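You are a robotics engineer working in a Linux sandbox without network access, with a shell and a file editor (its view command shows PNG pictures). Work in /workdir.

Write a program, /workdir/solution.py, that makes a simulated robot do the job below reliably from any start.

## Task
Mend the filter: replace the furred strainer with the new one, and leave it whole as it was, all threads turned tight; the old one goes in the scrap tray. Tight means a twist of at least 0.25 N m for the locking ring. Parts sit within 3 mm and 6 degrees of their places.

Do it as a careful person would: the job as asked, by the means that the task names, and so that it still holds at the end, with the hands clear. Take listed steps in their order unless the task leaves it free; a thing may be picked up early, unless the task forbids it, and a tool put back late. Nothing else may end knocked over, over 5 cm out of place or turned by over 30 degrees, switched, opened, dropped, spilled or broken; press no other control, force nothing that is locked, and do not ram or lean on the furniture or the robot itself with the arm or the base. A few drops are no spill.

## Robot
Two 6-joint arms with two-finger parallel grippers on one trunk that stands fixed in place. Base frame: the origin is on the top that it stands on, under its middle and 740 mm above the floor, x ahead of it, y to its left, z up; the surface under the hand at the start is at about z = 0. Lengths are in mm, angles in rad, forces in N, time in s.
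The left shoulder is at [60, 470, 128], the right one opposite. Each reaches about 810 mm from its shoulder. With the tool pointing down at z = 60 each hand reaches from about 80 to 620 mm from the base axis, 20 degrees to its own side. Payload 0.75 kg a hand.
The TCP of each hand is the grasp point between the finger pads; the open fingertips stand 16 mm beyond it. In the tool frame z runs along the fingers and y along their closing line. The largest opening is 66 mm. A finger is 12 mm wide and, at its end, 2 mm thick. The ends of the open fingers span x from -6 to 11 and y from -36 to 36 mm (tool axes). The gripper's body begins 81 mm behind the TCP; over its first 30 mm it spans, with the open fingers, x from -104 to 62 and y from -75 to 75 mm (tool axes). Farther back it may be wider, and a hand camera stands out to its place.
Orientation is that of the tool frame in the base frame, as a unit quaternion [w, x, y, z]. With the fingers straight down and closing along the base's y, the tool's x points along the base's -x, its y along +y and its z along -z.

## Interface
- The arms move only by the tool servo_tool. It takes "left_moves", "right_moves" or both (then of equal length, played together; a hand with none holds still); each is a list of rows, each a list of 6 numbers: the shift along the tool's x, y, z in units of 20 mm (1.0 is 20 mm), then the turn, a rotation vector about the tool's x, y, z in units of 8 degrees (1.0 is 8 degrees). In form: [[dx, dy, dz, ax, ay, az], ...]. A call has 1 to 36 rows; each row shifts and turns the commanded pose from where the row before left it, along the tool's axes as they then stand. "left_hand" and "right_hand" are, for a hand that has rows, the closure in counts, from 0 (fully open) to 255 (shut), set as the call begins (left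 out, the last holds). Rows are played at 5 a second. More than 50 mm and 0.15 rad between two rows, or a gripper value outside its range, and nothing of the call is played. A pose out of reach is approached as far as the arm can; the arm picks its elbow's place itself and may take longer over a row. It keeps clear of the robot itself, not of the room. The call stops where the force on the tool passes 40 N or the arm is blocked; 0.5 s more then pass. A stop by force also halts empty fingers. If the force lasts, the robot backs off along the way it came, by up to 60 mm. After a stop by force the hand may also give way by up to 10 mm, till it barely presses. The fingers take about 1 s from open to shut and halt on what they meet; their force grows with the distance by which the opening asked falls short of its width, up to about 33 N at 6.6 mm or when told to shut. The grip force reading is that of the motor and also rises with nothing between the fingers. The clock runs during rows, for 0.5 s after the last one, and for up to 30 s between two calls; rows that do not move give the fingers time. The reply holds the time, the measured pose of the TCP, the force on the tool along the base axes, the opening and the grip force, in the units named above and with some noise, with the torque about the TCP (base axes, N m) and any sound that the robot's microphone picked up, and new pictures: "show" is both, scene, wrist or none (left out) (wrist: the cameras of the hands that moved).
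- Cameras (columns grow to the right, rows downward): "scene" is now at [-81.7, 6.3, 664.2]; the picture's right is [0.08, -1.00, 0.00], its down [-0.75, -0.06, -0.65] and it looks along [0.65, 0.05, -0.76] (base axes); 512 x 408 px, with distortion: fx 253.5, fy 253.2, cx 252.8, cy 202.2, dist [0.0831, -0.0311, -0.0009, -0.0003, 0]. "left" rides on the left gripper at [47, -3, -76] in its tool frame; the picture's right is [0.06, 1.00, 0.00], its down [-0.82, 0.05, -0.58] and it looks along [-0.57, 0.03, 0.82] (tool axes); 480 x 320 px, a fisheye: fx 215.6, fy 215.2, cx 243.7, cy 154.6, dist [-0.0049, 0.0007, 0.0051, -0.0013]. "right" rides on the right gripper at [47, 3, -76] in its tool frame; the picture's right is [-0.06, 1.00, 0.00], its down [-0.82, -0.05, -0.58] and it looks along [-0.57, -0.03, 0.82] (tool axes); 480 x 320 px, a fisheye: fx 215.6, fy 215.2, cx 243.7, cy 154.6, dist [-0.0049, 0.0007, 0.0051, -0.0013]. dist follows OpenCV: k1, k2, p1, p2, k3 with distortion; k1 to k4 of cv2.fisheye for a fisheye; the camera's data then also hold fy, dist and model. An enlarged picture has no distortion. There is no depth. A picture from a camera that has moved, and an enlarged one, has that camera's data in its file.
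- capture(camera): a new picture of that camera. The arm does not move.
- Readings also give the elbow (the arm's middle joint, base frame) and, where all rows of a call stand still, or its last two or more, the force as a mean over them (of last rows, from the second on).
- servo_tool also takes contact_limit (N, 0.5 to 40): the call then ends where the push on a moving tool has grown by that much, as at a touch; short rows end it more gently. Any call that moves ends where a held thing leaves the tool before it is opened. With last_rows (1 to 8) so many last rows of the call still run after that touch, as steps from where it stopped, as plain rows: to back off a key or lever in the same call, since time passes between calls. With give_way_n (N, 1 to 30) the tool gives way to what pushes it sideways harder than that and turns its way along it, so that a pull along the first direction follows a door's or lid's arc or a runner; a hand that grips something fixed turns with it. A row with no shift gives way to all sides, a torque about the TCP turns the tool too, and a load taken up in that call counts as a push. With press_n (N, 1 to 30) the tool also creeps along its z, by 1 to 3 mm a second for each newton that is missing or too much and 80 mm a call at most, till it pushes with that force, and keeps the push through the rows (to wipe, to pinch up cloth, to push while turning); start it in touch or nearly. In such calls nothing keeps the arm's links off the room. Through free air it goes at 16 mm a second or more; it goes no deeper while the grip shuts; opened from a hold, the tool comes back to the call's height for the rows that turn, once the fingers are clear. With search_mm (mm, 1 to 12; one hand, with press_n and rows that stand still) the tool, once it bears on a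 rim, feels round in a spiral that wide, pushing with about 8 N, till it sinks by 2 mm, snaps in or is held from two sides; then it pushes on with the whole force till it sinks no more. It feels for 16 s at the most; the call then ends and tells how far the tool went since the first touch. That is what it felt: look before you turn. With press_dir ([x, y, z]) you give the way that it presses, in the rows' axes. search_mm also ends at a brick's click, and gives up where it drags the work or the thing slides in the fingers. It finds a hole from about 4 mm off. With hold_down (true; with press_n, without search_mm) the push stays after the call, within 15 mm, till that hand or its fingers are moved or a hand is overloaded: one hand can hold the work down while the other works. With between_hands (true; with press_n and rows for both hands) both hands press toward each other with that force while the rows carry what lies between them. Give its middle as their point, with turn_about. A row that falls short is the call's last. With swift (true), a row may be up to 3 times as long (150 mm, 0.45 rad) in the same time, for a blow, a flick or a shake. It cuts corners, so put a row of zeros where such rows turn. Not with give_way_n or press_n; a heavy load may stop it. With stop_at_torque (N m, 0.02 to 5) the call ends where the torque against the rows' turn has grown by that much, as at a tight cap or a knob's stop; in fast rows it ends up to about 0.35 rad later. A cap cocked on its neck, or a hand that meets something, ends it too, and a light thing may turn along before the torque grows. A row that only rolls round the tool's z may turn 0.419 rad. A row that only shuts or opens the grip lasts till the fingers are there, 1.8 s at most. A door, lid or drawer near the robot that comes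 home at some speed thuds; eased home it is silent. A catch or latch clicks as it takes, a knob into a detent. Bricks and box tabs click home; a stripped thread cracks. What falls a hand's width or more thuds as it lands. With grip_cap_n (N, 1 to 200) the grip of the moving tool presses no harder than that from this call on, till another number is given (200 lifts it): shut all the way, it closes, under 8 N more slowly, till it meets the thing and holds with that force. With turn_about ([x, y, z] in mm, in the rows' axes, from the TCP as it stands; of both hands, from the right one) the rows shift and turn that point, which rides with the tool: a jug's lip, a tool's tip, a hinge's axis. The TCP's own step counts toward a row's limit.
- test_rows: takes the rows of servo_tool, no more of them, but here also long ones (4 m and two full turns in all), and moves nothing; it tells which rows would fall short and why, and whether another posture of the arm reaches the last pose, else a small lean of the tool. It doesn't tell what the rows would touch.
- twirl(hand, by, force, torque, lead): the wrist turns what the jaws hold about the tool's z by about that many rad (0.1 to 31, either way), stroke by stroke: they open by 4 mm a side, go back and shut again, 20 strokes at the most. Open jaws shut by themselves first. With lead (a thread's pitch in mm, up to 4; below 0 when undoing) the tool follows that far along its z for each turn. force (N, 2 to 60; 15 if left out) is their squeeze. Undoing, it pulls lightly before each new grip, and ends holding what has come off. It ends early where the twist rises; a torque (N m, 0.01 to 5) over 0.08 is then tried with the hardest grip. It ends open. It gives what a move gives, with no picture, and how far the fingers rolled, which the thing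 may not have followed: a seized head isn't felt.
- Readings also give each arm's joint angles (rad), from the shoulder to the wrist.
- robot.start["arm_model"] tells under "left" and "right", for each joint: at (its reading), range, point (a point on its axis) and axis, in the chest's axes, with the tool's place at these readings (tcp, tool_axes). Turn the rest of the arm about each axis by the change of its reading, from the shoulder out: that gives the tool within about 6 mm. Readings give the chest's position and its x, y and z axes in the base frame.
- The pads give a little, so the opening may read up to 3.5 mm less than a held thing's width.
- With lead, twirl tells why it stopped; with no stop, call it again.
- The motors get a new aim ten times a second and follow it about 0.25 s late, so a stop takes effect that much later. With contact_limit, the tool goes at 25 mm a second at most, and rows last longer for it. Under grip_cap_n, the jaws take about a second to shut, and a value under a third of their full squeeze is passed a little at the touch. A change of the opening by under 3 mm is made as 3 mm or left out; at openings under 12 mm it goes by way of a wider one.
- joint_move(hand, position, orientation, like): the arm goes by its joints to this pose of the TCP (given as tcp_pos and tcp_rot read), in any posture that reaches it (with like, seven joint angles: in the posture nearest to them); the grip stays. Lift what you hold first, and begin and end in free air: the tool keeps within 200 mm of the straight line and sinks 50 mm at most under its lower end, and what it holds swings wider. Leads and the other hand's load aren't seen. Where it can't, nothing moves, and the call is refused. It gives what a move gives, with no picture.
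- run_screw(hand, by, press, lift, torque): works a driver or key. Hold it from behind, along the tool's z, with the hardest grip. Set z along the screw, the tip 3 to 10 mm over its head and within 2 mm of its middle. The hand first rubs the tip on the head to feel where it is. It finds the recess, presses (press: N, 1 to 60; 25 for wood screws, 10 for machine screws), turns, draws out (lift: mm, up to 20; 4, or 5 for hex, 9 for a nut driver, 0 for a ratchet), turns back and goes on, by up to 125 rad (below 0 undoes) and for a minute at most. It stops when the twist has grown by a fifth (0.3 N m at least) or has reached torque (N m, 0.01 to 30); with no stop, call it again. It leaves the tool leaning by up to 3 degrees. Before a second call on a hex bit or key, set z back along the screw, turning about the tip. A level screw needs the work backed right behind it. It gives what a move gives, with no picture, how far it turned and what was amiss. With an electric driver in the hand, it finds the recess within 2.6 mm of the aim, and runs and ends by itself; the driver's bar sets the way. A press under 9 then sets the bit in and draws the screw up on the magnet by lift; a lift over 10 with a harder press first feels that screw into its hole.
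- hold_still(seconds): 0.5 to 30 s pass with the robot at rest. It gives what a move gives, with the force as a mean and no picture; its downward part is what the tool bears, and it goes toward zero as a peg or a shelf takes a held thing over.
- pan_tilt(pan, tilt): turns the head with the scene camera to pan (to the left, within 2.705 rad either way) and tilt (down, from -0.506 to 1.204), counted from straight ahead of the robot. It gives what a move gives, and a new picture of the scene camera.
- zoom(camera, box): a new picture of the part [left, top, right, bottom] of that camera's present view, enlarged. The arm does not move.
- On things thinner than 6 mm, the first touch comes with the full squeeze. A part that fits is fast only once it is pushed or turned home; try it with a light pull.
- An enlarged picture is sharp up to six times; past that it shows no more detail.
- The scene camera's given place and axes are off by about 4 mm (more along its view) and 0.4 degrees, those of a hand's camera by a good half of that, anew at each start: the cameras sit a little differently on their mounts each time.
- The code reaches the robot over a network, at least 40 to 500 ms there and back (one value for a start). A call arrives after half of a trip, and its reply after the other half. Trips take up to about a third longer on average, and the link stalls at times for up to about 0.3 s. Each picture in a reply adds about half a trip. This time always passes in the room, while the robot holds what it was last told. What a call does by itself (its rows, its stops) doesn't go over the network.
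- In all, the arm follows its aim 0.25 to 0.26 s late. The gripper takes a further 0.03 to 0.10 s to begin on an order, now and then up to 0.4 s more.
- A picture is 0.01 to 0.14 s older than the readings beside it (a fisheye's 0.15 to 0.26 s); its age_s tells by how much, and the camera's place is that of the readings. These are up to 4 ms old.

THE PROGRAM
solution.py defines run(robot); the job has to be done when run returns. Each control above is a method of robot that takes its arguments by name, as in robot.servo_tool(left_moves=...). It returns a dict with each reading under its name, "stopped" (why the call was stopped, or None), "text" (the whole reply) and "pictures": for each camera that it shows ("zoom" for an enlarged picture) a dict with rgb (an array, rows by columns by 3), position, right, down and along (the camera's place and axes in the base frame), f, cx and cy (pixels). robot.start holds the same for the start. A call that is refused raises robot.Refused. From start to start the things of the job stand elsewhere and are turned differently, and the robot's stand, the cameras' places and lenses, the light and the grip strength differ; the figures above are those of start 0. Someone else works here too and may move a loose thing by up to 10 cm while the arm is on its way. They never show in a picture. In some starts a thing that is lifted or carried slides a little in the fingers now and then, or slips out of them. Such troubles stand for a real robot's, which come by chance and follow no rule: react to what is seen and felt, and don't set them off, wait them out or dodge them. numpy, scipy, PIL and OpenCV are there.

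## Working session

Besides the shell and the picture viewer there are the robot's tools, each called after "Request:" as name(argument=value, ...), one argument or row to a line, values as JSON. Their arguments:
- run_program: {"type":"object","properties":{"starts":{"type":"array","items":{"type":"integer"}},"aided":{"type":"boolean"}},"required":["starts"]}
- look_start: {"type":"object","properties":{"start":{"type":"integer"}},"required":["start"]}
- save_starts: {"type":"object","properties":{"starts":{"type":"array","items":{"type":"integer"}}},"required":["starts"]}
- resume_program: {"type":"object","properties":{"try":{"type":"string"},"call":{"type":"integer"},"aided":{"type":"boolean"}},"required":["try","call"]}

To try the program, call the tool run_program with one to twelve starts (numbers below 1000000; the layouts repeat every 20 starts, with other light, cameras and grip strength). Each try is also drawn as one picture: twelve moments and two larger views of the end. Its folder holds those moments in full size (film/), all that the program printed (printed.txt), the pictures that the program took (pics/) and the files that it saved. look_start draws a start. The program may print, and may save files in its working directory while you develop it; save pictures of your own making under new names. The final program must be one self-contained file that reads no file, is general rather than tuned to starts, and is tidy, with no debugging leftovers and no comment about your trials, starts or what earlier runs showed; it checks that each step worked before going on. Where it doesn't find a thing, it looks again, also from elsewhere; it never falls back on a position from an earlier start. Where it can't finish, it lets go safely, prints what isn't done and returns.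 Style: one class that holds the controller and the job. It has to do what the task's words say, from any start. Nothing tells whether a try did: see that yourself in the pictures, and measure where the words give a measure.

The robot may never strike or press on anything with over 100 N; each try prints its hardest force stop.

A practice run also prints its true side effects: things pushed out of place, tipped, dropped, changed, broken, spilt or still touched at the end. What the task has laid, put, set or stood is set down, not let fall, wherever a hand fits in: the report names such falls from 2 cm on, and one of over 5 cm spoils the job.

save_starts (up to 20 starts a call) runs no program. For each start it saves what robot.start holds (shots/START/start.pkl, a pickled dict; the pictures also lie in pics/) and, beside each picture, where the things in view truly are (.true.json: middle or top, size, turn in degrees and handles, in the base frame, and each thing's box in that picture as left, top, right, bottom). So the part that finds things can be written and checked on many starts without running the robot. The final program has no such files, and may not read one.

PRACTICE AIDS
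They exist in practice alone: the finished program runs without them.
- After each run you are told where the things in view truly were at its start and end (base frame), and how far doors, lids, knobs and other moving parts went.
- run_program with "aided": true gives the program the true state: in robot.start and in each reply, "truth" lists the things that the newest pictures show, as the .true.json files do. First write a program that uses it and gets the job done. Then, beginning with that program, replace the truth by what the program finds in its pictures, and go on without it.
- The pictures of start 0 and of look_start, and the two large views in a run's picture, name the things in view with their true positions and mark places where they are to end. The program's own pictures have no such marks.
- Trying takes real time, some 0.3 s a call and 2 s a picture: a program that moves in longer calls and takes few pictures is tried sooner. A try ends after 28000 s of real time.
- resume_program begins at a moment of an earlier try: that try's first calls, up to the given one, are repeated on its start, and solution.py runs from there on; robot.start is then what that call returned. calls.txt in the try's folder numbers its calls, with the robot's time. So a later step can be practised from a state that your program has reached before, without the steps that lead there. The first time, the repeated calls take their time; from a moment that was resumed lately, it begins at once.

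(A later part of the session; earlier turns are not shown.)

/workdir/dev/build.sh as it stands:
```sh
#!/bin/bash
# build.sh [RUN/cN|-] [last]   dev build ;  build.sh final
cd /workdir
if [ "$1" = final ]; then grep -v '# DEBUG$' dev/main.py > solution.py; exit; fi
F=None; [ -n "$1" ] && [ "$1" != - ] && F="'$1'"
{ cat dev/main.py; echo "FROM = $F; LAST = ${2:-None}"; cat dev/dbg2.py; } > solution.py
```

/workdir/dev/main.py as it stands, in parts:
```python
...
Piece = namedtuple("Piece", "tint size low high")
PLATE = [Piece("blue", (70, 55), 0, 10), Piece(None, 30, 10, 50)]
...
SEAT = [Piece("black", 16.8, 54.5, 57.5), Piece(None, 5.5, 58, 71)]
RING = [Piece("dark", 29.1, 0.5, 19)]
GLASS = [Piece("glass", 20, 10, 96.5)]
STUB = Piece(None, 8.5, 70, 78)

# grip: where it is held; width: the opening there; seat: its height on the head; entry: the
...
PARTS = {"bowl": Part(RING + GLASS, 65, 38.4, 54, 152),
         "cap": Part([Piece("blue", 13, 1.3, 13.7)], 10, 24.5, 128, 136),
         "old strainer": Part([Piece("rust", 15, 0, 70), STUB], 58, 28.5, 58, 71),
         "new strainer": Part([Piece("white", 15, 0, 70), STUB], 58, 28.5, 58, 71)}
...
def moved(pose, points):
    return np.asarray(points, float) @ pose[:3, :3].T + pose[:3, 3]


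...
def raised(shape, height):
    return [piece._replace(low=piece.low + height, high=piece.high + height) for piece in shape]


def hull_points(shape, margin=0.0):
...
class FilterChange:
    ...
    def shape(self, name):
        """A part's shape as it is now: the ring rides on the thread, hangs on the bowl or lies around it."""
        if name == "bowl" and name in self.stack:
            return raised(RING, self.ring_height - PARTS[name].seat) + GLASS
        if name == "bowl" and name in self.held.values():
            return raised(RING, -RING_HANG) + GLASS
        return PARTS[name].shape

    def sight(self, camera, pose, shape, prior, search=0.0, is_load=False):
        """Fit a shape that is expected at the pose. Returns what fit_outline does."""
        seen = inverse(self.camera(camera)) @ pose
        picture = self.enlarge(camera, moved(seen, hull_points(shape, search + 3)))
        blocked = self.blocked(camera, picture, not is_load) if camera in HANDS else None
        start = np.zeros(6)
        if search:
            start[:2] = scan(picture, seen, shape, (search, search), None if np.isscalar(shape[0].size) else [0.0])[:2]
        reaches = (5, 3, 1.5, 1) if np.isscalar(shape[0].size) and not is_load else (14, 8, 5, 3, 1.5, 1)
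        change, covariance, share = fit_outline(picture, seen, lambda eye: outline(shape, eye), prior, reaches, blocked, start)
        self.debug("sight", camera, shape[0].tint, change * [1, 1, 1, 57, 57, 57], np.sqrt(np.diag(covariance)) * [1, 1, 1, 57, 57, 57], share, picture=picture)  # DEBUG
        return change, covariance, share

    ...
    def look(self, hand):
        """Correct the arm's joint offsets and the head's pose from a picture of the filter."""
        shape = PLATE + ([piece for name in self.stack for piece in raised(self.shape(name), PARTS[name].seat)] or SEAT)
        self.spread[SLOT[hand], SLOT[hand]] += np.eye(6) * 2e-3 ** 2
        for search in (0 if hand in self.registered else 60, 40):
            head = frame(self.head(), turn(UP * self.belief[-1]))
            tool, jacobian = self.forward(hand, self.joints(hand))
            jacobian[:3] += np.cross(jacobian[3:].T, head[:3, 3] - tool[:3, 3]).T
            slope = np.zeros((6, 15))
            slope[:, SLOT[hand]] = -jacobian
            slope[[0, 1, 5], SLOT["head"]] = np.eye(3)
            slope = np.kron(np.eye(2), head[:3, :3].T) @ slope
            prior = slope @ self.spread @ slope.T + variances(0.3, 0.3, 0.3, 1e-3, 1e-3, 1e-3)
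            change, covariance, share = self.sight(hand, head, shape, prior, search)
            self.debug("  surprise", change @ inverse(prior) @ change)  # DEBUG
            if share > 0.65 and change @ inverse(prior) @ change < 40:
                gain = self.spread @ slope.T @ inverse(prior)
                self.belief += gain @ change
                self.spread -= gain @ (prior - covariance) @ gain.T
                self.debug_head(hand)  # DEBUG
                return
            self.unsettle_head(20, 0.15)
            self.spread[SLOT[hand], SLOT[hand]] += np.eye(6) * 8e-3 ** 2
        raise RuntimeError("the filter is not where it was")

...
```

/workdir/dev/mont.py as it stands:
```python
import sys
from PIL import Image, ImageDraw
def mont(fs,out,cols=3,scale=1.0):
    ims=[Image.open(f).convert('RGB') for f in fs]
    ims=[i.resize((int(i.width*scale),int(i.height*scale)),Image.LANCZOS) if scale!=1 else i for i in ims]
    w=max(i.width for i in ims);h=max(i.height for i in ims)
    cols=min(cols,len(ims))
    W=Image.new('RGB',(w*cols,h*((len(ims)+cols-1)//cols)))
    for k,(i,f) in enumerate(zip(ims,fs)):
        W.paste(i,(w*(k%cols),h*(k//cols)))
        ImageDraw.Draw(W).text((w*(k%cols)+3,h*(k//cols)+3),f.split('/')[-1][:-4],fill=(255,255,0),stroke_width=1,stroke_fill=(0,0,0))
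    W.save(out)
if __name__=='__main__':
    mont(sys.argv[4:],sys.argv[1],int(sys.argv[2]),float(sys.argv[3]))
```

```bash
cd /workdir && cat runs/023_start6/printed.txt | cut -c1-190 | head -190
```

```text
CHECKPOINT c5 call 199 clock 338.2 real 0
===== fit the new strainer
[202] sight left blue [ 6.64  2.98 -7.7   0.51 -0.9   1.11] [0.27 0.3  0.61 0.29 0.25 0.24] 1.0 dbg/202_41.jpg
[202]   surprise 0.56 
      head [270.27 -23.09] yaw 73.2 err [1.27 1.91] -0.8 off [ -1.92  -6.49  -7.74   9.22  -4.1  -18.43]
[204] sight left blue [ 0.12 -1.31  0.79  0.02  0.07  0.09] [0.21 0.21 0.45 0.22 0.2  0.18] 1.0 dbg/204_42.jpg
[204]   surprise 1.0 
      head [269.76 -23.07] yaw 73.4 err [0.76 1.93] -0.6 off [  2.78  -8.38  -2.87   6.17  -6.39 -12.61]
[206] sight left white [-6.49  2.42  0.14  0.04  0.29  0.  ] [0.3  0.29 0.8  0.36 0.36 0.06] 0.96 dbg/206_43.jpg
      part new strainer [253.17 275.23   2.14] tilt [ 0.29 -0.04] err [ 1.37  1.2  -1.86] true tilt 0
[209] sight left white [ 1.01  0.52  0.88  0.19  0.25 -0.  ] [0.27 0.24 0.61 0.35 0.39 0.06] 0.98 dbg/209_44.jpg
      part new strainer [254.18 275.75   2.88] tilt [ 0.25 -0.19] err [ 2.36  1.62 -1.12] true tilt 0
[212] settle 3 [-0.01 -0.14 -0.45] 
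[213] take new strainer 28.7 [ 1.9 -2.3  0.9] 
[214] lift 3 [0.84 0.95 2.62] [ 1.6  0.7 -2.6] 
[215] lift 7 [ 1.15 -0.51  6.63] [-0.3 -0.5 -2.5] 
[216] lift 12 [ 0.36 -0.65 12.54] [ 0.2 -0.9 -3. ] 
[219] sight left blue [ 0.41  0.5   2.75  0.21 -0.   -0.02] [0.11 0.12 0.29 0.15 0.14 0.14] 1.0 dbg/219_45.jpg
[219]   surprise 6.75 
      head [271.21 -24.43] yaw 73.2 err [2.21 0.57] -0.8 off [  2.38  -1.74  -4.1    4.44 -14.07 -15.36]
[220] sight left white [0.45 0.23 0.9  0.14 0.39 0.  ] [0.34 0.27 0.71 0.45 1.06 0.06] 0.92 dbg/220_46.jpg
      part new strainer [270.14 -23.64  92.08] tilt [-0.13 -1.02] err [ 2.05 -0.34  1.07] true tilt 1
[223] settle 2 [ 0.15 -0.32  2.4 ] 
[224] lower 72.1 [ 1.73  0.53 -3.08] [ 3.6 -6.1  0. ] 
[225] lower 69.6 [ 0.2  -0.68 -0.35] [ 3.1 -5.4  0.9] 
[226] lower 67.1 [ 0.85 -0.92  0.68] [ 3.5 -6.1  0.6] 
[227] lower 64.6 [ 0.64 -0.74 -0.17] [ 0.8 -0.7  1.1] 
[228] lower 62.1 [ 1.4  -0.66  1.44] [ 0.8 -3.5  0.4] 
[229] lower 59.6 [ 0.42 -0.16  0.04] [ 3.5 -4.7 -0.1] 
[230] lower 57.1 [ 0.51 -0.3   0.26] [ 1.5 -0.9  6. ] 
[234] sight left blue [ 0.75  0.02 -0.13  0.01 -0.15  0.11] [0.12 0.11 0.26 0.1  0.1  0.14] 0.91 dbg/234_47.jpg
[234]   surprise 0.77 
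      head [271.31 -24.51] yaw 73.3 err [2.31 0.49] -0.7 off [  2.04  -1.87  -3.93   6.36 -16.07 -16.74]
[235] sight left white [-2.03 -1.33 -0.91  0.1   0.35 -0.  ] [0.23 0.29 0.86 0.58 0.34 0.06] 0.92 dbg/235_48.jpg
      part new strainer [269.29 -25.84  57.09] tilt [ 0.36 -0.1 ] err [ 0.53 -0.9  -0.91] true tilt 0
CHECKPOINT c6 call 235 clock 383.0 real 56
===== fit the cap
[238] sight right blue [-1.31  0.06 -0.33 -0.   -0.02  0.  ] [0.53 0.12 0.62 0.54 0.56 0.06] 1.0 dbg/238_49.jpg
      part cap [ 349.68 -413.79    1.67] tilt [-0.02  0.  ] err [ 0.67 -2.79  1.17] true tilt 0
[241] sight right blue [ 0.27  0.22 -1.37  0.   -0.    0.  ] [0.42 0.12 0.51 0.53 0.56 0.06] 1.0 dbg/241_50.jpg
      part cap [ 349.94 -413.57    0.63] tilt [-0. -0.] err [ 0.94 -2.57  0.13] true tilt 0
[244] settle 3 [0.52 0.84 0.3 ] 
[245] take cap 24.5 [ 1.9 -0.7  0.9] 
[246] lift 3 [1.43 0.99 4.45] [-0.4  1.  -3.5] 
[247] lift 7 [0.66 0.9  7.15] [ 0.5  1.1 -2.3] 
[248] lift 12 [ 1.56  0.81 13.1 ] [-0.5  0.4 -3.1] 
[251] sight right blue [ 0.62  0.15 -0.29 -0.14  0.02 -0.13] [0.25 0.12 0.37 0.08 0.11 0.2 ] 1.0 dbg/251_51.jpg
[251]   surprise 2.01 
      head [271.02 -24.1 ] yaw 73.1 err [2.02 0.9 ] -0.9 off [ -9.03  15.01 -24.91 -12.28  44.66 -44.71]
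[252] sight right blue [ 0.25 -0.05  0.52 -0.01  0.11 -0.  ] [0.99 0.28 0.84 1.1  2.51 0.06] 1.0 dbg/252_52.jpg
      part cap [273.92 -23.84 162.4 ] tilt [-1.56  1.07] err [2.71 0.3  0.9 ] true tilt 2
[254] settle 1 [-0.3   0.15 -1.03] 
[255] lower 140.53 [ 1.89 -0.52 -1.41] [1.6 2.  0.5] 
[256] lower 138.03 [ 2.28 -1.09 -0.31] [0.8 3.3 0.5] 
[257] lower 135.53 [0.74 0.7  0.35] [1.6 2.9 1. ] 
[258] lower 133.03 [-0.44  0.73 -1.48] [-0.1  0.1  0.6] 
[259] lower 130.53 [ 0.04 -0.13 -1.04] [ 0.4 -0.2  1.6] 
[260] lower 128.03 [0.16 0.27 0.74] [-0.3  0.7  3.4] 
[261] lower 125.53 [0.69 0.87 3.6 ] [ 0.3 -0.2  9.5] 
[265] sight right blue [ 0.15 -0.12  0.52 -0.   -0.01 -0.06] [0.27 0.12 0.33 0.06 0.13 0.19] 0.95 dbg/265_53.jpg
[265]   surprise 0.29 
      head [271.09 -23.96] yaw 73.0 err [2.09 1.04] -1.0 off [ -8.87  15.58 -24.2  -12.18  43.63 -44.95]
[266] sight right blue [-0.05 -0.09  0.02  0.05 -0.01 -0.  ] [0.26 0.37 0.55 1.45 1.25 0.06] 1.0 dbg/266_54.jpg
      part cap [271.04 -24.04 128.02] tilt [-0.01 -0.05] err [ 1.04  0.95 -0.48] true tilt 0
CHECKPOINT c7 call 266 clock 422.1 real 107
===== fit the bowl
[268] sight right dark [-0.59 -0.28 -1.81  0.24  0.25 -0.  ] [0.19 0.27 0.5  0.33 0.21 0.06] 0.85 dbg/268_55.jpg
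      part bowl [ 181.54 -159.57    0.19] tilt [ 0.25 -0.24] err [-0.24  3.23  0.19] true tilt 0
[271] sight right dark [ 0.17  0.58 -2.35  0.19  0.19  0.  ] [0.17 0.23 0.38 0.35 0.22 0.06] 0.8 dbg/271_56.jpg
      part bowl [ 181.71 -158.99   -0.35] tilt [ 0.19 -0.19] err [-0.13  3.85 -0.35] true tilt 0
[273] settle 2 [-0.46 -0.19 -0.69] 
[274] take bowl 38.4 [ 1.4  3.4 -0.7] 
[275] lift 3 [-2.36  0.65  3.29] [-0.8  0.4 -2.9] 
[276] lift 7 [-1.05  0.38  7.92] [-0.1  0.3 -2.3] 
[277] lift 12 [-0.51  1.34 12.57] [ 0.4  0.3 -4.1] 
[280] sight right blue [-1.12  0.15 -0.39 -0.03  0.14  0.01] [0.24 0.13 0.65 0.11 0.13 0.2 ] 1.0 dbg/280_57.jpg
[280]   surprise 0.84 
      head [270.96 -24.11] yaw 73.0 err [1.96 0.89] -1.0 off [ -9.28  14.88 -23.97 -11.58  41.64 -44.8 ]
[281] sight right dark [ 0.13  0.49  0.99  0.52 -0.16  0.  ] [0.21 0.13 0.35 0.28 0.58 0.06] 0.85 dbg/281_58.jpg
      part bowl [270.22 -21.37 176.03] tilt [ 0.74 -0.43] err [ 0.85 -0.75  0.03] true tilt 1
[289] settle 7 [0.09 0.8  0.65] 
[290] lower 154.85 [0.15 1.97 0.96] [0.8 0.2 1. ] 
[291] lower 152.35 [-1.4   1.24 -0.73] [-0.5 -0.1  0.5] 
[292] lower 149.85 [ 1.07 -0.01  1.09] [0.2 1.  0.9] 
[293] lower 147.35 [ 0.32 -0.18  1.6 ] [2.5 4.4 0.8] 
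[294] lower 144.85 [ 1.1  -0.11 -0.6 ] [2.8 5.5 1.4] 
[295] lower 142.35 [ 0.22 -1.05 -0.97] [-0.2 -2.2 -0.9] 
[296] lower 139.85 [-0.   -0.16 -1.09] [2.1 4.9 1.2] 
[297] lower 137.35 [-0.23 -0.22  1.3 ] [2.1 6.  1.8] 
[298] lower 134.85 [-0.13 -0.3   0.6 ] [1.2 0.3 0.8] 
[299] lower 132.35 [-0.28  0.15  0.49] [0.  2.1 1. ] 
[300] lower 129.85 [0.12 0.76 1.97] [0.2 0.5 1.5] 
[301] lower 127.35 [-0.59 -0.82 -0.37] [0.5 0.6 1.2] 
[302] lower 124.85 [-0.1  -1.06  0.82] [-0.5  0.4  1.4] 
[303] lower 122.35 [ 0.59  1.27 -0.55] [-0.1  1.5  1.4] 
[304] lower 119.85 [ 0.31  0.4  -0.92] [3.1 5.2 0.5] 
[305] lower 117.35 [-0.3  -0.08 -0.62] [2.4 5.9 0.5] 
[306] lower 114.85 [0.09 0.92 0.05] [-0.4 -0.1  0.7] 
[307] lower 112.35 [-0.07  0.38 -1.04] [-1.5  0.5  0.5] 
[308] lower 109.85 [0.67 0.52 0.55] [1.6 4.  0.8] 
[309] lower 107.35 [ 1.39 -0.01 -0.45] [2.3 3.2 0.1] 
[310] lower 104.85 [-0.16 -0.45 -0.05] [1.6 4.  0.7] 
[311] lower 102.35 [-1.27 -1.19 -1.44] [ 0.5 -1.6  0.2] 
[312] lower 99.85 [-1.28 -2.25 -1.99] [-1.2 -2.2  0.2] 
[313] lower 97.35 [0.67 0.02 1.12] [2.6 4.2 0.3] 
[314] lower 94.85 [0.05 0.75 1.92] [0.3 1.2 1.7] 
[315] lower 92.35 [-0.77  0.81  1.29] [-0.2  0.6  1. ] 
[316] lower 89.85 [ 0.73 -0.88  0.7 ] [-0.2 -0.2  0.1] 
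[317] lower 87.35 [0.54 0.31 0.28] [0.8 0.1 0.7] 
[318] lower 84.85 [ 0.35 -0.92 -0.61] [0.2 1.2 1.2] 
[319] lower 82.35 [-0.23 -0.78  0.28] [ 0.4 -0.1  0.5] 
[320] lower 79.85 [ 0.29 -0.9  -0.11] [-0.7 -1.  -0.7] 
[321] lower 77.35 [-0.1   0.36 -0.64] [0.4 0.7 1.1] 
[322] lower 74.85 [-0.68  0.14 -0.76] [ 1.8  4.8 -0.9] 
[323] lower 72.35 [-0.04  0.7  -2.08] [-1.  -2.2 -0.3] 
[324] lower 69.85 [1.09 0.15 0.53] [ 2.1  3.4 -0.7] 
[325] lower 67.35 [0.91 1.02 1.77] [ 2.6  5.7 -0.2] 
[326] lower 64.85 [0.27 0.25 0.38] [-0.2  0.9  0.7] 
[327] lower 62.35 [-0.29  0.66 -0.34] [0.7 0.7 0. ] 
[328] lower 59.85 [-0.44 -0.29 -0.14] [-0.7 -2.3  1. ] 
[329] lower 57.35 [-0.15 -1.08 -0.11] [-0.2 -1.   0. ] 
[330] lower 54.85 [-0.36 -0.33 -1.27] [ 0.3 -0.9  1.9] 
[331] lower 52.35 [-0.34 -0.67 -0.17] [-1.7 -2.1  0.8] 
[332] lower 49.85 [-0.01 -0.09  2.29] [-2.6 -3.7  9.4] 
[336] sight right blue [ 0.1  -0.21  0.34  0.09 -0.08 -0.03] [0.22 0.12 0.28 0.06 0.09 0.2 ] 0.89 dbg/336_59.jpg
[336]   surprise 0.63 
      head [271.03 -24.26] yaw 73.1 err [1.03 1.74] -0.9 off [ -8.17  15.44 -23.87 -12.91  42.01 -45.29]
[337] sight right dark [ 0.27  0.17 -0.46 -0.27  0.13  0.  ] [0.18 0.24 0.61 0.44 0.27 0.06] 0.76 dbg/337_60.jpg
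      part bowl [271.3  -24.09  53.54] tilt [0.13 0.27] err [ 1.42  1.14 -0.46] true tilt 0
CHECKPOINT c8 call 337 clock 493.5 real 269
===== tighten the ring
[339] sight right blue [ 0.92 -0.85  1.37 -0.02 -0.17 -0.1 ] [0.31 0.11 0.23 0.06 0.1  0.16] 0.9 dbg/339_61.jpg
[339]   surprise 1.31 
      head [270.81 -24.62] yaw 73.1 err [0.81 1.38] -0.9 off [ -6.71  15.05 -20.56 -12.95  42.15 -45.39]
[342] sight right blue [-0.81 -0.52 -0.87  0.04  0.13 -0.17] [0.1  0.17 0.14 0.11 0.07 0.15] 0.85 dbg/342_62.jpg
[342]   surprise 0.87 
      head [270.53 -24.92] yaw 73.0 err [0.53 1.08] -1.0 off [ -4.98  13.05 -19.76 -14.24  41.31 -44.43]
[344] sight right blue [ 0.59  1.75 -0.26 -0.01 -0.02  0.29] [0.2  0.18 0.15 0.1  0.1  0.19] 0.81 dbg/344_63.jpg
[344]   surprise 3.53 
      head [270.52 -24.91] yaw 73.1 err [0.52 1.09] -0.9 off [ -8.32  11.89 -18.73 -14.71  40.9  -43.03]
[346] sight right blue [ 0.96 -1.47  0.11 -0.1  -0.04 -0.08] [0.27 0.11 0.17 0.07 0.12 0.15] 0.82 dbg/346_64.jpg
[346]   surprise 3.49 
      head [270.45 -24.98] yaw 73.0 err [0.45 1.02] -1.0 off [ -6.29   9.73 -15.52 -13.27  41.02 -42.73]
[349] settle 3 [-0.63 -0.12  0.47] 
[352] sight right blue [-0.74  1.66  0.62  0.25  0.19  0.23] [0.15 0.15 0.14 0.11 0.09 0.17] 0.64 dbg/352_65.jpg
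[352]   surprise 4.88 
[353] sight right blue [-2.04  2.87  0.39  0.56  0.53  0.21] [0.12 0.16 0.19 0.17 0.14 0.21] 0.61 dbg/353_66.jpg
[353]   surprise 2.46 
Traceback (most recent call last):
  File "solution.py", line 1027, in run
    d.run()
    ~~~~~^^
  File "solution.py", line 952, in run
    step()
    ~~~~^^
  File "solution.py", line 1020, in g
    self.checkpoint('c%d' % i); print('=====', label); return f()
                                                              ~^^
  File "solution.py", line 801, in tighten
    self.grip_ring(hand, angle, high)
    ~~~~~~~~~~~~~~^^^^^^^^^^^^^^^^^^^
  File "solution.py", line 756, in grip_ring
    self.look(hand)
    ~~~~~~~~~^^^^^^
  File "solution.py", line 629, in look
    raise RuntimeError("the filter is not where it was")
RuntimeError: the filter is not where it was
```

```bash
cd /workdir && R=runs/023_start6/dbg; python3 dev/mont.py /tmp/m.png 3 0.75 $R/342_62.jpg $R/344_63.jpg $R/346_64.jpg $R/352_65.jpg $R/353_66.jpg $R/337_60.jpg
```

```text
(no output)
```

View /tmp/m.png

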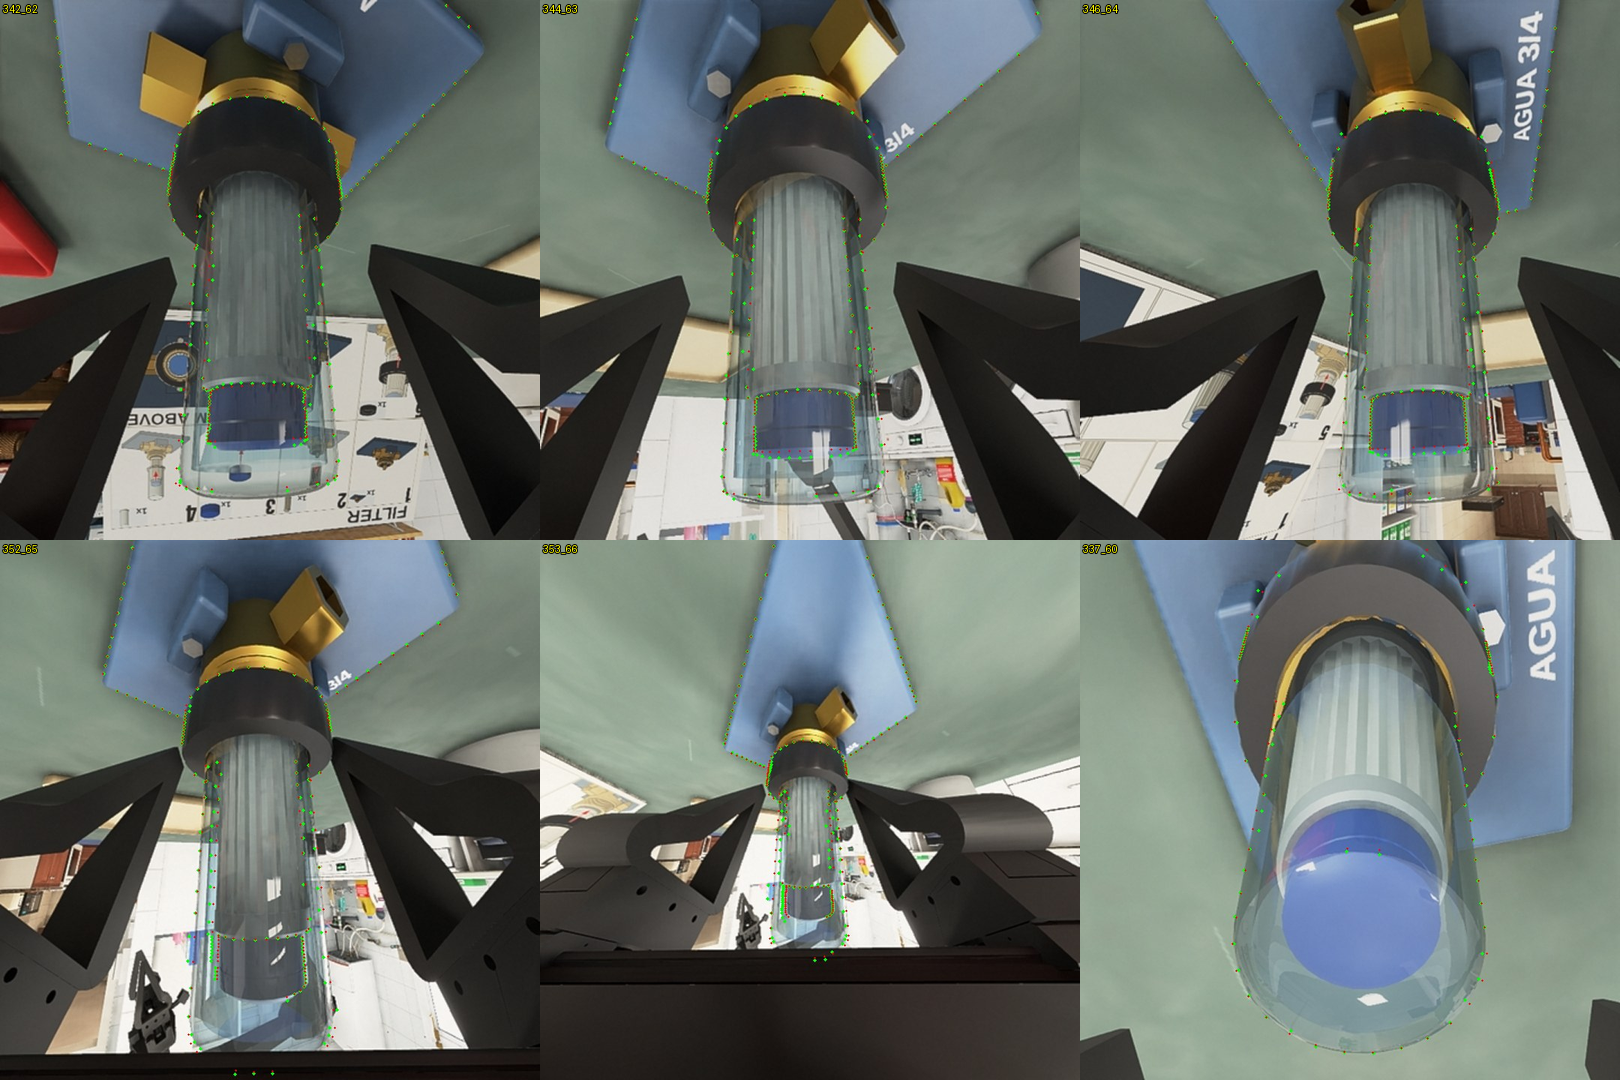

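```bash
cd /workdir && python3 - <<'EOF'
s=open('dev/main.py').read()
def rep(a,b,n=1):
    global s
    assert s.count(a)>=1,a
    s=s.replace(a,b)
rep("""        shape = PLATE + ([piece for name in self.stack for piece in raised(self.shape(name), PARTS[name].seat)] or SEAT)
""","""        shape = self.filter_shape()
""")
rep("""    def sight(self, camera""","""    def filter_shape(self):
        if "bowl" in self.stack:
            return PLATE + raised(RING, self.ring_height) + [INSIDES]
        return PLATE + ([piece for name in self.stack for piece in raised(PARTS[name].shape, PARTS[name].seat)] or SEAT)

    def sight(self, camera""")
rep("STUB = Piece(None, 8.5, 70, 78)","STUB = Piece(None, 8.5, 70, 78)\nINSIDES = Piece(None, 21, 70, 152)")
rep("moved(seen, hull_points(shape, search + 3))","moved(seen, hull_points([piece for piece in shape if piece.tint], search + 4))")
open('dev/main.py','w').write(s)
EOF
dev/build.sh 023_start6/c8
```

```text
(no output)
```

Request:
resume_program(
  try="023_start6",
  call=337,
  aided=true,
)

```text
start 6: the program ran to its end; ended at 745 s after 145 calls; force stops 0; side effects: none; picture: runs/024_start6/film.png
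truly, at the start (base frame, mm): inlet filter head middle [272.0, -14.0, 36.0], turned -104.0 degrees; new strainer middle [252.0, 274.0, 43.0], turned -99.0 degrees; centring cap middle [272.0, -14.0, 136.0], turned -104.0 degrees; filter bowl middle [272.0, -14.0, 103.0], turned -104.0 degrees; locking ring middle [272.0, -14.0, 54.0], turned -104.0 degrees; furred strainer middle [272.0, -14.0, 97.0], turned -104.0 degrees; scrap top [337.0, -236.0, 4.0], turned -90.0 degrees; scrap tray middle [337.0, -236.0, 13.0], turned -90.0 degrees; cartridge tray middle [320.0, 319.0, 7.0], turned -99.0 degrees; filter leaflet middle [610.0, 48.0, 133.0], turned -90.0 degrees
truly, at the end (base frame, mm): inlet filter head middle [269.0, -31.0, 36.0], turned -107.0 degrees; new strainer middle [269.0, -31.0, 97.0], turned -123.0 degrees; centring cap middle [269.0, -30.0, 136.0], turned -103.0 degrees; filter bowl middle [269.0, -30.0, 103.0], turned -108.0 degrees; locking ring middle [269.0, -31.0, 54.0], turned 25.0 degrees; furred strainer middle [347.0, -240.0, 43.0], turned -130.0 degrees; scrap top [337.0, -236.0, 4.0], turned -90.0 degrees; cartridge tray middle [320.0, 319.0, 7.0], turned -99.0 degrees; scrap tray middle [337.0, -236.0, 13.0], turned -90.0 degrees
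0.17 0.13 0.16] 1.0 dbg/434_74.jpg
[434]   surprise 0.29 
      head [268.89 -29.04] yaw 72.4 err [-0.11  0.96] -0.6 off [ -8.02  10.56 -15.35  -9.11  36.16 -44.36]
[434] settle 0 [ 0.84 -0.45 -0.71] 
[436] twist 0.78 45.81 0.17 0.07 [3.  3.9 0. ] 
[437] twist 0.66 45.77 0.18 0.08 [3.5 4.4 0.7] 
[438] twist 0.54 45.73 0.16 0.05 [2.9 5.9 0.1] 
[439] twist 0.42 45.69 0.11 0.0 [ 4.   4.8 -1.1] 
[440] twist 0.3 45.65 0.1 -0.01 [ 5.1  7.8 -2.1] 
[441] twist 0.18 45.61 -0.04 -0.15 [ 3.5  7.6 -3.7] 
[442] twist 0.06 45.58 0.05 -0.05 [ 2.8  6.1 -1.8] 
[443] twist -0.06 45.54 0.04 -0.07 [-0.1 -1.5  0.8] 
[444] twist -0.18 45.5 0.11 0.01 [-0.2 -2.  -0.2] 
[445] twist -0.3 45.46 0.09 -0.01 [ 0.2 -2.1  0.5] 
[446] twist -0.42 45.42 0.08 -0.03 [ 0.1 -3.6  1.7] 
[447] twist -0.54 45.39 0.12 0.01 [-2.  -5.8  2.3] 
[448] twist -0.66 45.35 0.07 -0.04 [-1.4 -4.4  2. ] 
[449] twist -0.78 45.31 0.11 0.01 [-2.1 -4.4  1. ] 
[450] twist -0.9 45.27 0.14 0.04 [-1.  -4.5  0.7] 
[450] stroke ring 45.3 p [ 0.87 -0.41  0.17] F [-1.  -4.5  0.7] tw 0.14 57.0 T ring 80.0 45.0 head [269.0, -30.0] -107.0
[454] sight right blue [ 0.01  0.25  0.02  0.04 -0.02 -0.21] [0.11 0.11 0.2  0.16 0.14 0.16] 1.0 dbg/454_75.jpg
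[454]   surprise 0.19 
      head [268.73 -29.14] yaw 72.2 err [-0.27  0.86] -0.8 off [ -8.05  10.35 -15.23 -10.08  36.32 -44.22]
[454] settle 0 [-0.7   0.35  1.37] 
[456] twist 0.78 45.23 0.17 0.06 [ 3.7  5.2 -1.4] 
[457] twist 0.66 45.19 0.16 0.05 [ 4.5  4.4 -2.9] 
[458] twist 0.54 45.16 0.11 0.0 [ 3.3  4.5 -2.6] 
[459] twist 0.42 45.12 0.13 0.02 [ 3.7  4.3 -3.2] 
[460] twist 0.3 45.08 0.13 0.03 [ 5.7  7.6 -4.2] 
[463] twist 0.18 45.04 0.05 0.08 [ 5.8  8.6 -5. ] 
[466] twist 0.06 45.0 0.08 0.12 [ 4.   8.3 -6.2] 
[469] twist -0.06 45.0 0.1 0.27 [-2.4 -6.1  1.2] 
[472] twist -0.11 45.0 0.25 0.37 [-2.6 -9.4  3.4] 
[475] twist -0.16 45.0 0.8 0.75 [-1.8 -7.   1.6] 
[475] stroke ring 45.0 p [ 0.43 -1.39 -1.06] F [-1.8 -7.   1.6] tw 0.80 56.2 T ring 25.0 45.0 head [269.0, -31.0] -107.0
[480] sight right blue [-0.17 -0.72  0.81  0.1  -0.19 -0.7 ] [0.36 0.11 0.26 0.13 0.15 0.22] 1.0 dbg/480_76.jpg
[480]   surprise 0.62 
      head [269.25 -30.47] yaw 71.6 err [0.25 0.53] -1.4 off [ -8.11  10.84 -14.37 -10.88  38.1  -46.53]
[481] sight right dark [ 0.52  0.86 -0.48 -0.55  0.39  0.  ] [0.28 0.33 0.52 0.9  0.92 0.06] 0.86 dbg/481_77.jpg
      part ring [269.77 -29.6   44.52] tilt [0.39 0.56] err [0.83 1.49 0.02] true tilt 0
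CHECKPOINT c9 call 481 clock 738.4 real 809
===== clear the hands
```

```bash
cd /workdir && cat runs/024_start6/printed.txt | cut -c1-190 | grep -v surprise | head -150
```

```text
CHECKPOINT c8 call 337 clock 493.5 real 250
===== tighten the ring
[339] sight right blue [ 1.04 -0.05  1.34 -0.02 -0.15  0.02] [0.32 0.1  0.31 0.11 0.12 0.14] 0.9 dbg/339_61.jpg
      head [270.76 -24.69] yaw 73.1 err [0.76 1.31] -0.9 off [ -8.2   14.43 -19.79 -13.04  41.64 -45.12]
[342] sight right blue [-0.72 -1.01 -0.46  0.04  0.11 -0.3 ] [0.09 0.14 0.2  0.12 0.1  0.15] 1.0 dbg/342_62.jpg
      head [270.51 -24.9 ] yaw 73.0 err [0.51 1.1 ] -1.0 off [ -5.58  12.82 -18.22 -14.62  39.66 -44.55]
[344] sight right blue [-0.32  1.2  -0.49  0.    0.1   0.34] [0.12 0.12 0.24 0.12 0.11 0.14] 0.93 dbg/344_63.jpg
      head [270.41 -25.25] yaw 73.1 err [0.41 0.75] -0.9 off [ -7.99  10.75 -16.12 -13.45  37.3  -44.35]
[346] sight right blue [ 1.37 -0.62  0.42  0.01 -0.12 -0.1 ] [0.27 0.1  0.25 0.1  0.13 0.14] 0.95 dbg/346_64.jpg
      head [270.32 -25.45] yaw 73.1 err [0.32 0.55] -0.9 off [ -7.13   8.48 -12.09 -13.26  37.68 -45.54]
[349] settle 3 [-0.16 -0.19 -0.33] 
[352] sight right blue [-0.86  0.96 -0.14 -0.    0.12  0.24] [0.12 0.11 0.21 0.12 0.11 0.13] 0.96 dbg/352_65.jpg
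      head [270.29 -25.56] yaw 73.1 err [0.29 0.44] -0.9 off [ -8.58   8.7  -12.45 -11.58  35.23 -45.45]
[353] settle 1 [ 1.05 -0.01  0.45] 
[355] twist 0.3 50.81 0.12 0.02 [ 4.   6.5 -4. ] 
[356] twist -0.3 50.62 0.1 -0.03 [-0.7 -3.3  0.9] 
[357] twist -0.9 50.43 0.1 -0.01 [-1.8 -7.1  2.9] 
[357] stroke ring 50.4 p [ 0.07 -0.59 -1.03] F [-1.8 -7.1  2.9] tw 0.10 56.6 T ring -60.0 50.0 head [270.0, -26.0] -106.0
[361] sight right blue [ 0.02  0.19  0.17 -0.08 -0.03  0.21] [0.11 0.11 0.19 0.13 0.11 0.16] 1.0 dbg/361_66.jpg
      head [270.17 -25.54] yaw 73.3 err [0.17 0.46] -0.7 off [ -9.17   9.36 -12.68 -10.69  35.71 -45.12]
[361] settle 0 [-0.03 -0.16  1.46] 
[363] twist 0.3 50.24 0.1 -0.0 [ 4.5  9.8 -4.3] 
[364] twist -0.3 50.05 0.09 -0.01 [ 0.2  0.8 -2.6] 
[365] twist -0.9 49.85 0.12 0.02 [-2.4 -6.2  1.3] 
[365] stroke ring 49.9 p [ 1.29 -1.2  -1.52] F [-2.4 -6.2  1.3] tw 0.12 57.0 T ring -164.0 50.0 head [269.0, -26.0] -106.0
[369] sight right blue [-0.98  0.08 -0.23 -0.03  0.1  -0.16] [0.12 0.11 0.19 0.12 0.11 0.17] 0.97 dbg/369_67.jpg
      head [270.07 -25.83] yaw 73.1 err [1.07 0.17] -0.9 off [ -9.29   9.91 -13.91  -9.18  35.36 -46.  ]
[371] settle 2 [-0.27 -0.08 -0.13] 
[373] twist 0.3 49.66 0.1 -0.01 [ 4.5  7.2 -2.7] 
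[374] twist -0.3 49.47 0.1 -0.0 [-0.9 -2.9  2.5] 
[375] twist -0.9 49.28 0.14 0.04 [-1.6 -6.   2.2] 
[375] stroke ring 49.3 p [ 0.97 -1.25 -0.53] F [-1.6 -6.   2.2] tw 0.14 56.2 T ring 92.0 49.0 head [269.0, -27.0] -106.0
[379] sight right blue [-0.34 -0.17  0.19 -0.05 -0.03 -0.03] [0.11 0.11 0.21 0.14 0.11 0.16] 1.0 dbg/379_68.jpg
      head [269.97 -26.14] yaw 73.1 err [0.97 0.86] -0.9 off [ -9.22  10.44 -13.99  -8.65  35.62 -45.78]
[379] settle 0 [0.85 0.69 0.45] 
[381] twist 0.3 49.09 0.1 -0.0 [2.9 4.9 0.2] 
[382] twist -0.3 48.9 0.09 -0.02 [-2.4 -7.4  2.9] 
[383] twist -0.9 48.71 0.13 0.03 [-3.3 -6.7  0.3] 
[383] stroke ring 48.7 p [-0.05 -1.44 -1.05] F [-3.3 -6.7  0.3] tw 0.13 56.8 T ring -13.0 49.0 head [269.0, -27.0] -107.0
[387] sight right blue [-0.58  0.28  0.12  0.05  0.01 -0.16] [0.11 0.11 0.2  0.15 0.12 0.16] 0.95 dbg/387_69.jpg
      head [269.74 -26.55] yaw 72.9 err [0.74 0.45] -0.1 off [ -9.13  10.67 -14.2   -9.24  35.09 -45.96]
[390] settle 3 [-1.06 -0.03 -0.11] 
[392] twist 0.3 48.52 0.08 -0.02 [ 3.   5.1 -1. ] 
[393] twist -0.3 48.33 0.12 0.02 [-1.8 -4.5  2. ] 
[394] twist -0.9 48.14 0.16 0.06 [-1.3 -6.   0.9] 
[394] stroke ring 48.1 p [ 0.54 -1.13 -0.64] F [-1.3 -6.   0.9] tw 0.16 57.0 T ring -117.0 48.0 head [269.0, -28.0] -107.0
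[398] sight right blue [-0.09 -0.4  -0.03 -0.01 -0.05 -0.09] [0.11 0.11 0.2  0.15 0.13 0.16] 1.0 dbg/398_70.jpg
      head [269.75 -26.88] yaw 72.9 err [0.75 1.12] -0.1 off [ -8.7   10.35 -13.91  -9.79  35.72 -45.3 ]
[398] settle 0 [-0.5  -0.48  0.19] 
[400] twist 0.3 47.94 0.13 0.03 [ 4.2  7.4 -3.4] 
[401] twist -0.3 47.75 0.09 -0.01 [ 0.5 -0.7  0.4] 
[402] twist -0.9 47.56 0.14 0.04 [-0.8 -3.4  0.1] 
[402] stroke ring 47.6 p [ 1.78 -1.14 -0.29] F [-0.8 -3.4  0.1] tw 0.14 56.2 T ring 138.0 47.0 head [269.0, -28.0] -107.0
[406] sight right blue [-0.96  0.08 -0.18 -0.    0.03 -0.17] [0.12 0.11 0.2  0.15 0.13 0.17] 1.0 dbg/406_71.jpg
      head [269.45 -27.5 ] yaw 72.7 err [0.45 0.5 ] -0.3 off [ -8.56  10.37 -14.45  -9.6   35.7  -45.15]
[406] settle 0 [ 0.16 -1.13 -0.71] 
[408] twist 0.3 47.37 0.07 -0.03 [ 4.6  8.2 -2.5] 
[409] twist -0.3 47.18 0.07 -0.03 [-1.5 -3.8  2.1] 
[410] twist -0.9 46.99 0.14 0.04 [-1.2 -4.8  2.9] 
[410] stroke ring 47.0 p [ 1.81 -1.33  0.25] F [-1.2 -4.8  2.9] tw 0.14 56.8 T ring 33.0 47.0 head [269.0, -29.0] -107.0
[414] sight right blue [-0.68 -0.02 -0.03 -0.07 -0.01 -0.03] [0.11 0.11 0.21 0.15 0.13 0.17] 1.0 dbg/414_72.jpg
      head [269.19 -27.96] yaw 72.6 err [0.19 1.04] -0.4 off [ -8.63  10.71 -14.79  -8.63  35.99 -44.79]
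[414] settle 0 [-0.39 -0.53  0.78] 
[416] twist 0.3 46.8 0.11 0.01 [ 4.2  5.5 -2.4] 
[417] twist -0.3 46.61 0.12 0.02 [-1.2 -2.7  1. ] 
[418] twist -0.9 46.42 0.11 0.01 [-0.9 -4.6  1.4] 
[418] stroke ring 46.4 p [ 0.92 -1.56 -1.27] F [-0.9 -4.6  1.4] tw 0.11 56.8 T ring -71.0 46.0 head [269.0, -30.0] -107.0
[422] sight right blue [-0.92 -0.39 -0.41  0.    0.04 -0.18] [0.11 0.11 0.2  0.16 0.13 0.16] 1.0 dbg/422_73.jpg
      head [269.14 -28.58] yaw 72.5 err [0.14 1.42] -0.5 off [ -8.08  10.28 -15.34  -8.48  36.17 -44.55]
[422] settle 0 [-0.64 -0.32 -0.43] 
[424] twist 0.3 46.23 0.12 0.01 [ 3.2  5.7 -3.5] 
[425] twist -0.3 46.03 0.09 -0.02 [-1.2 -5.   2.2] 
[426] twist -0.42 46.0 0.07 -0.03 [-2.1 -5.5  2.9] 
[427] twist -0.54 45.96 0.1 0.0 [-0.8 -2.7  1.2] 
[428] twist -0.66 45.92 0.07 -0.03 [-1.6 -6.   1. ] 
[429] twist -0.78 45.88 0.12 0.02 [-1.  -5.   0.3] 
[430] twist -0.9 45.84 0.11 0.01 [-0.1 -3.2  0.8] 
[430] stroke ring 45.8 p [ 0.89 -0.99  0.11] F [-0.1 -3.2  0.8] tw 0.11 56.2 T ring -176.0 46.0 head [269.0, -30.0] -107.0
[434] sight right blue [-0.44  0.15  0.21  0.02 -0.03 -0.11] [0.11 0.11 0.2  0.17 0.13 0.16] 1.0 dbg/434_74.jpg
      head [268.89 -29.04] yaw 72.4 err [-0.11  0.96] -0.6 off [ -8.02  10.56 -15.35  -9.11  36.16 -44.36]
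[434] settle 0 [ 0.84 -0.45 -0.71] 
[436] twist 0.78 45.81 0.17 0.07 [3.  3.9 0. ] 
[437] twist 0.66 45.77 0.18 0.08 [3.5 4.4 0.7] 
[438] twist 0.54 45.73 0.16 0.05 [2.9 5.9 0.1] 
[439] twist 0.42 45.69 0.11 0.0 [ 4.   4.8 -1.1] 
[440] twist 0.3 45.65 0.1 -0.01 [ 5.1  7.8 -2.1] 
[441] twist 0.18 45.61 -0.04 -0.15 [ 3.5  7.6 -3.7] 
[442] twist 0.06 45.58 0.05 -0.05 [ 2.8  6.1 -1.8] 
[443] twist -0.06 45.54 0.04 -0.07 [-0.1 -1.5  0.8] 
[444] twist -0.18 45.5 0.11 0.01 [-0.2 -2.  -0.2] 
[445] twist -0.3 45.46 0.09 -0.01 [ 0.2 -2.1  0.5] 
[446] twist -0.42 45.42 0.08 -0.03 [ 0.1 -3.6  1.7] 
[447] twist -0.54 45.39 0.12 0.01 [-2.  -5.8  2.3] 
[448] twist -0.66 45.35 0.07 -0.04 [-1.4 -4.4  2. ] 
[449] twist -0.78 45.31 0.11 0.01 [-2.1 -4.4  1. ] 
[450] twist -0.9 45.27 0.14 0.04 [-1.  -4.5  0.7] 
[450] stroke ring 45.3 p [ 0.87 -0.41  0.17] F [-1.  -4.5  0.7] tw 0.14 57.0 T ring 80.0 45.0 head [269.0, -30.0] -107.0
[454] sight right blue [ 0.01  0.25  0.02  0.04 -0.02 -0.21] [0.11 0.11 0.2  0.16 0.14 0.16] 1.0 dbg/454_75.jpg
      head [268.73 -29.14] yaw 72.2 err [-0.27  0.86] -0.8 off [ -8.05  10.35 -15.23 -10.08  36.32 -44.22]
[454] settle 0 [-0.7   0.35  1.37] 
[456] twist 0.78 45.23 0.17 0.06 [ 3.7  5.2 -1.4] 
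[457] twist 0.66 45.19 0.16 0.05 [ 4.5  4.4 -2.9] 
[458] twist 0.54 45.16 0.11 0.0 [ 3.3  4.5 -2.6] 
[459] twist 0.42 45.12 0.13 0.02 [ 3.7  4.3 -3.2] 
[460] twist 0.3 45.08 0.13 0.03 [ 5.7  7.6 -4.2] 
[463] twist 0.18 45.04 0.05 0.08 [ 5.8  8.6 -5. ] 
[466] twist 0.06 45.0 0.08 0.12 [ 4.   8.3 -6.2] 
[469] twist -0.06 45.0 0.1 0.27 [-2.4 -6.1  1.2] 
[472] twist -0.11 45.0 0.25 0.37 [-2.6 -9.4  3.4] 
[475] twist -0.16 45.0 0.8 0.75 [-1.8 -7.   1.6] 
[475] stroke ring 45.0 p [ 0.43 -1.39 -1.06] F [-1.8 -7.   1.6] tw 0.80 56.2 T ring 25.0 45.0 head [269.0, -31.0] -107.0
[480] sight right blue [-0.17 -0.72  0.81  0.1  -0.19 -0.7 ] [0.36 0.11 0.26 0.13 0.15 0.22] 1.0 dbg/480_76.jpg
      head [269.25 -30.47] yaw 71.6 err [0.25 0.53] -1.4 off [ -8.11  10.84 -14.37 -10.88  38.1  -46.53]
[481] sight right dark [ 0.52  0.86 -0.48 -0.55  0.39  0.  ] [0.28 0.33 0.52 0.9  0.92 0.06] 0.86 dbg/481_77.jpg
      part ring [269.77 -29.6   44.52] tilt [0.39 0.56] err [0.83 1.49 0.02] true tilt 0
CHECKPOINT c9 call 481 clock 738.4 real 809
===== clear the hands
```

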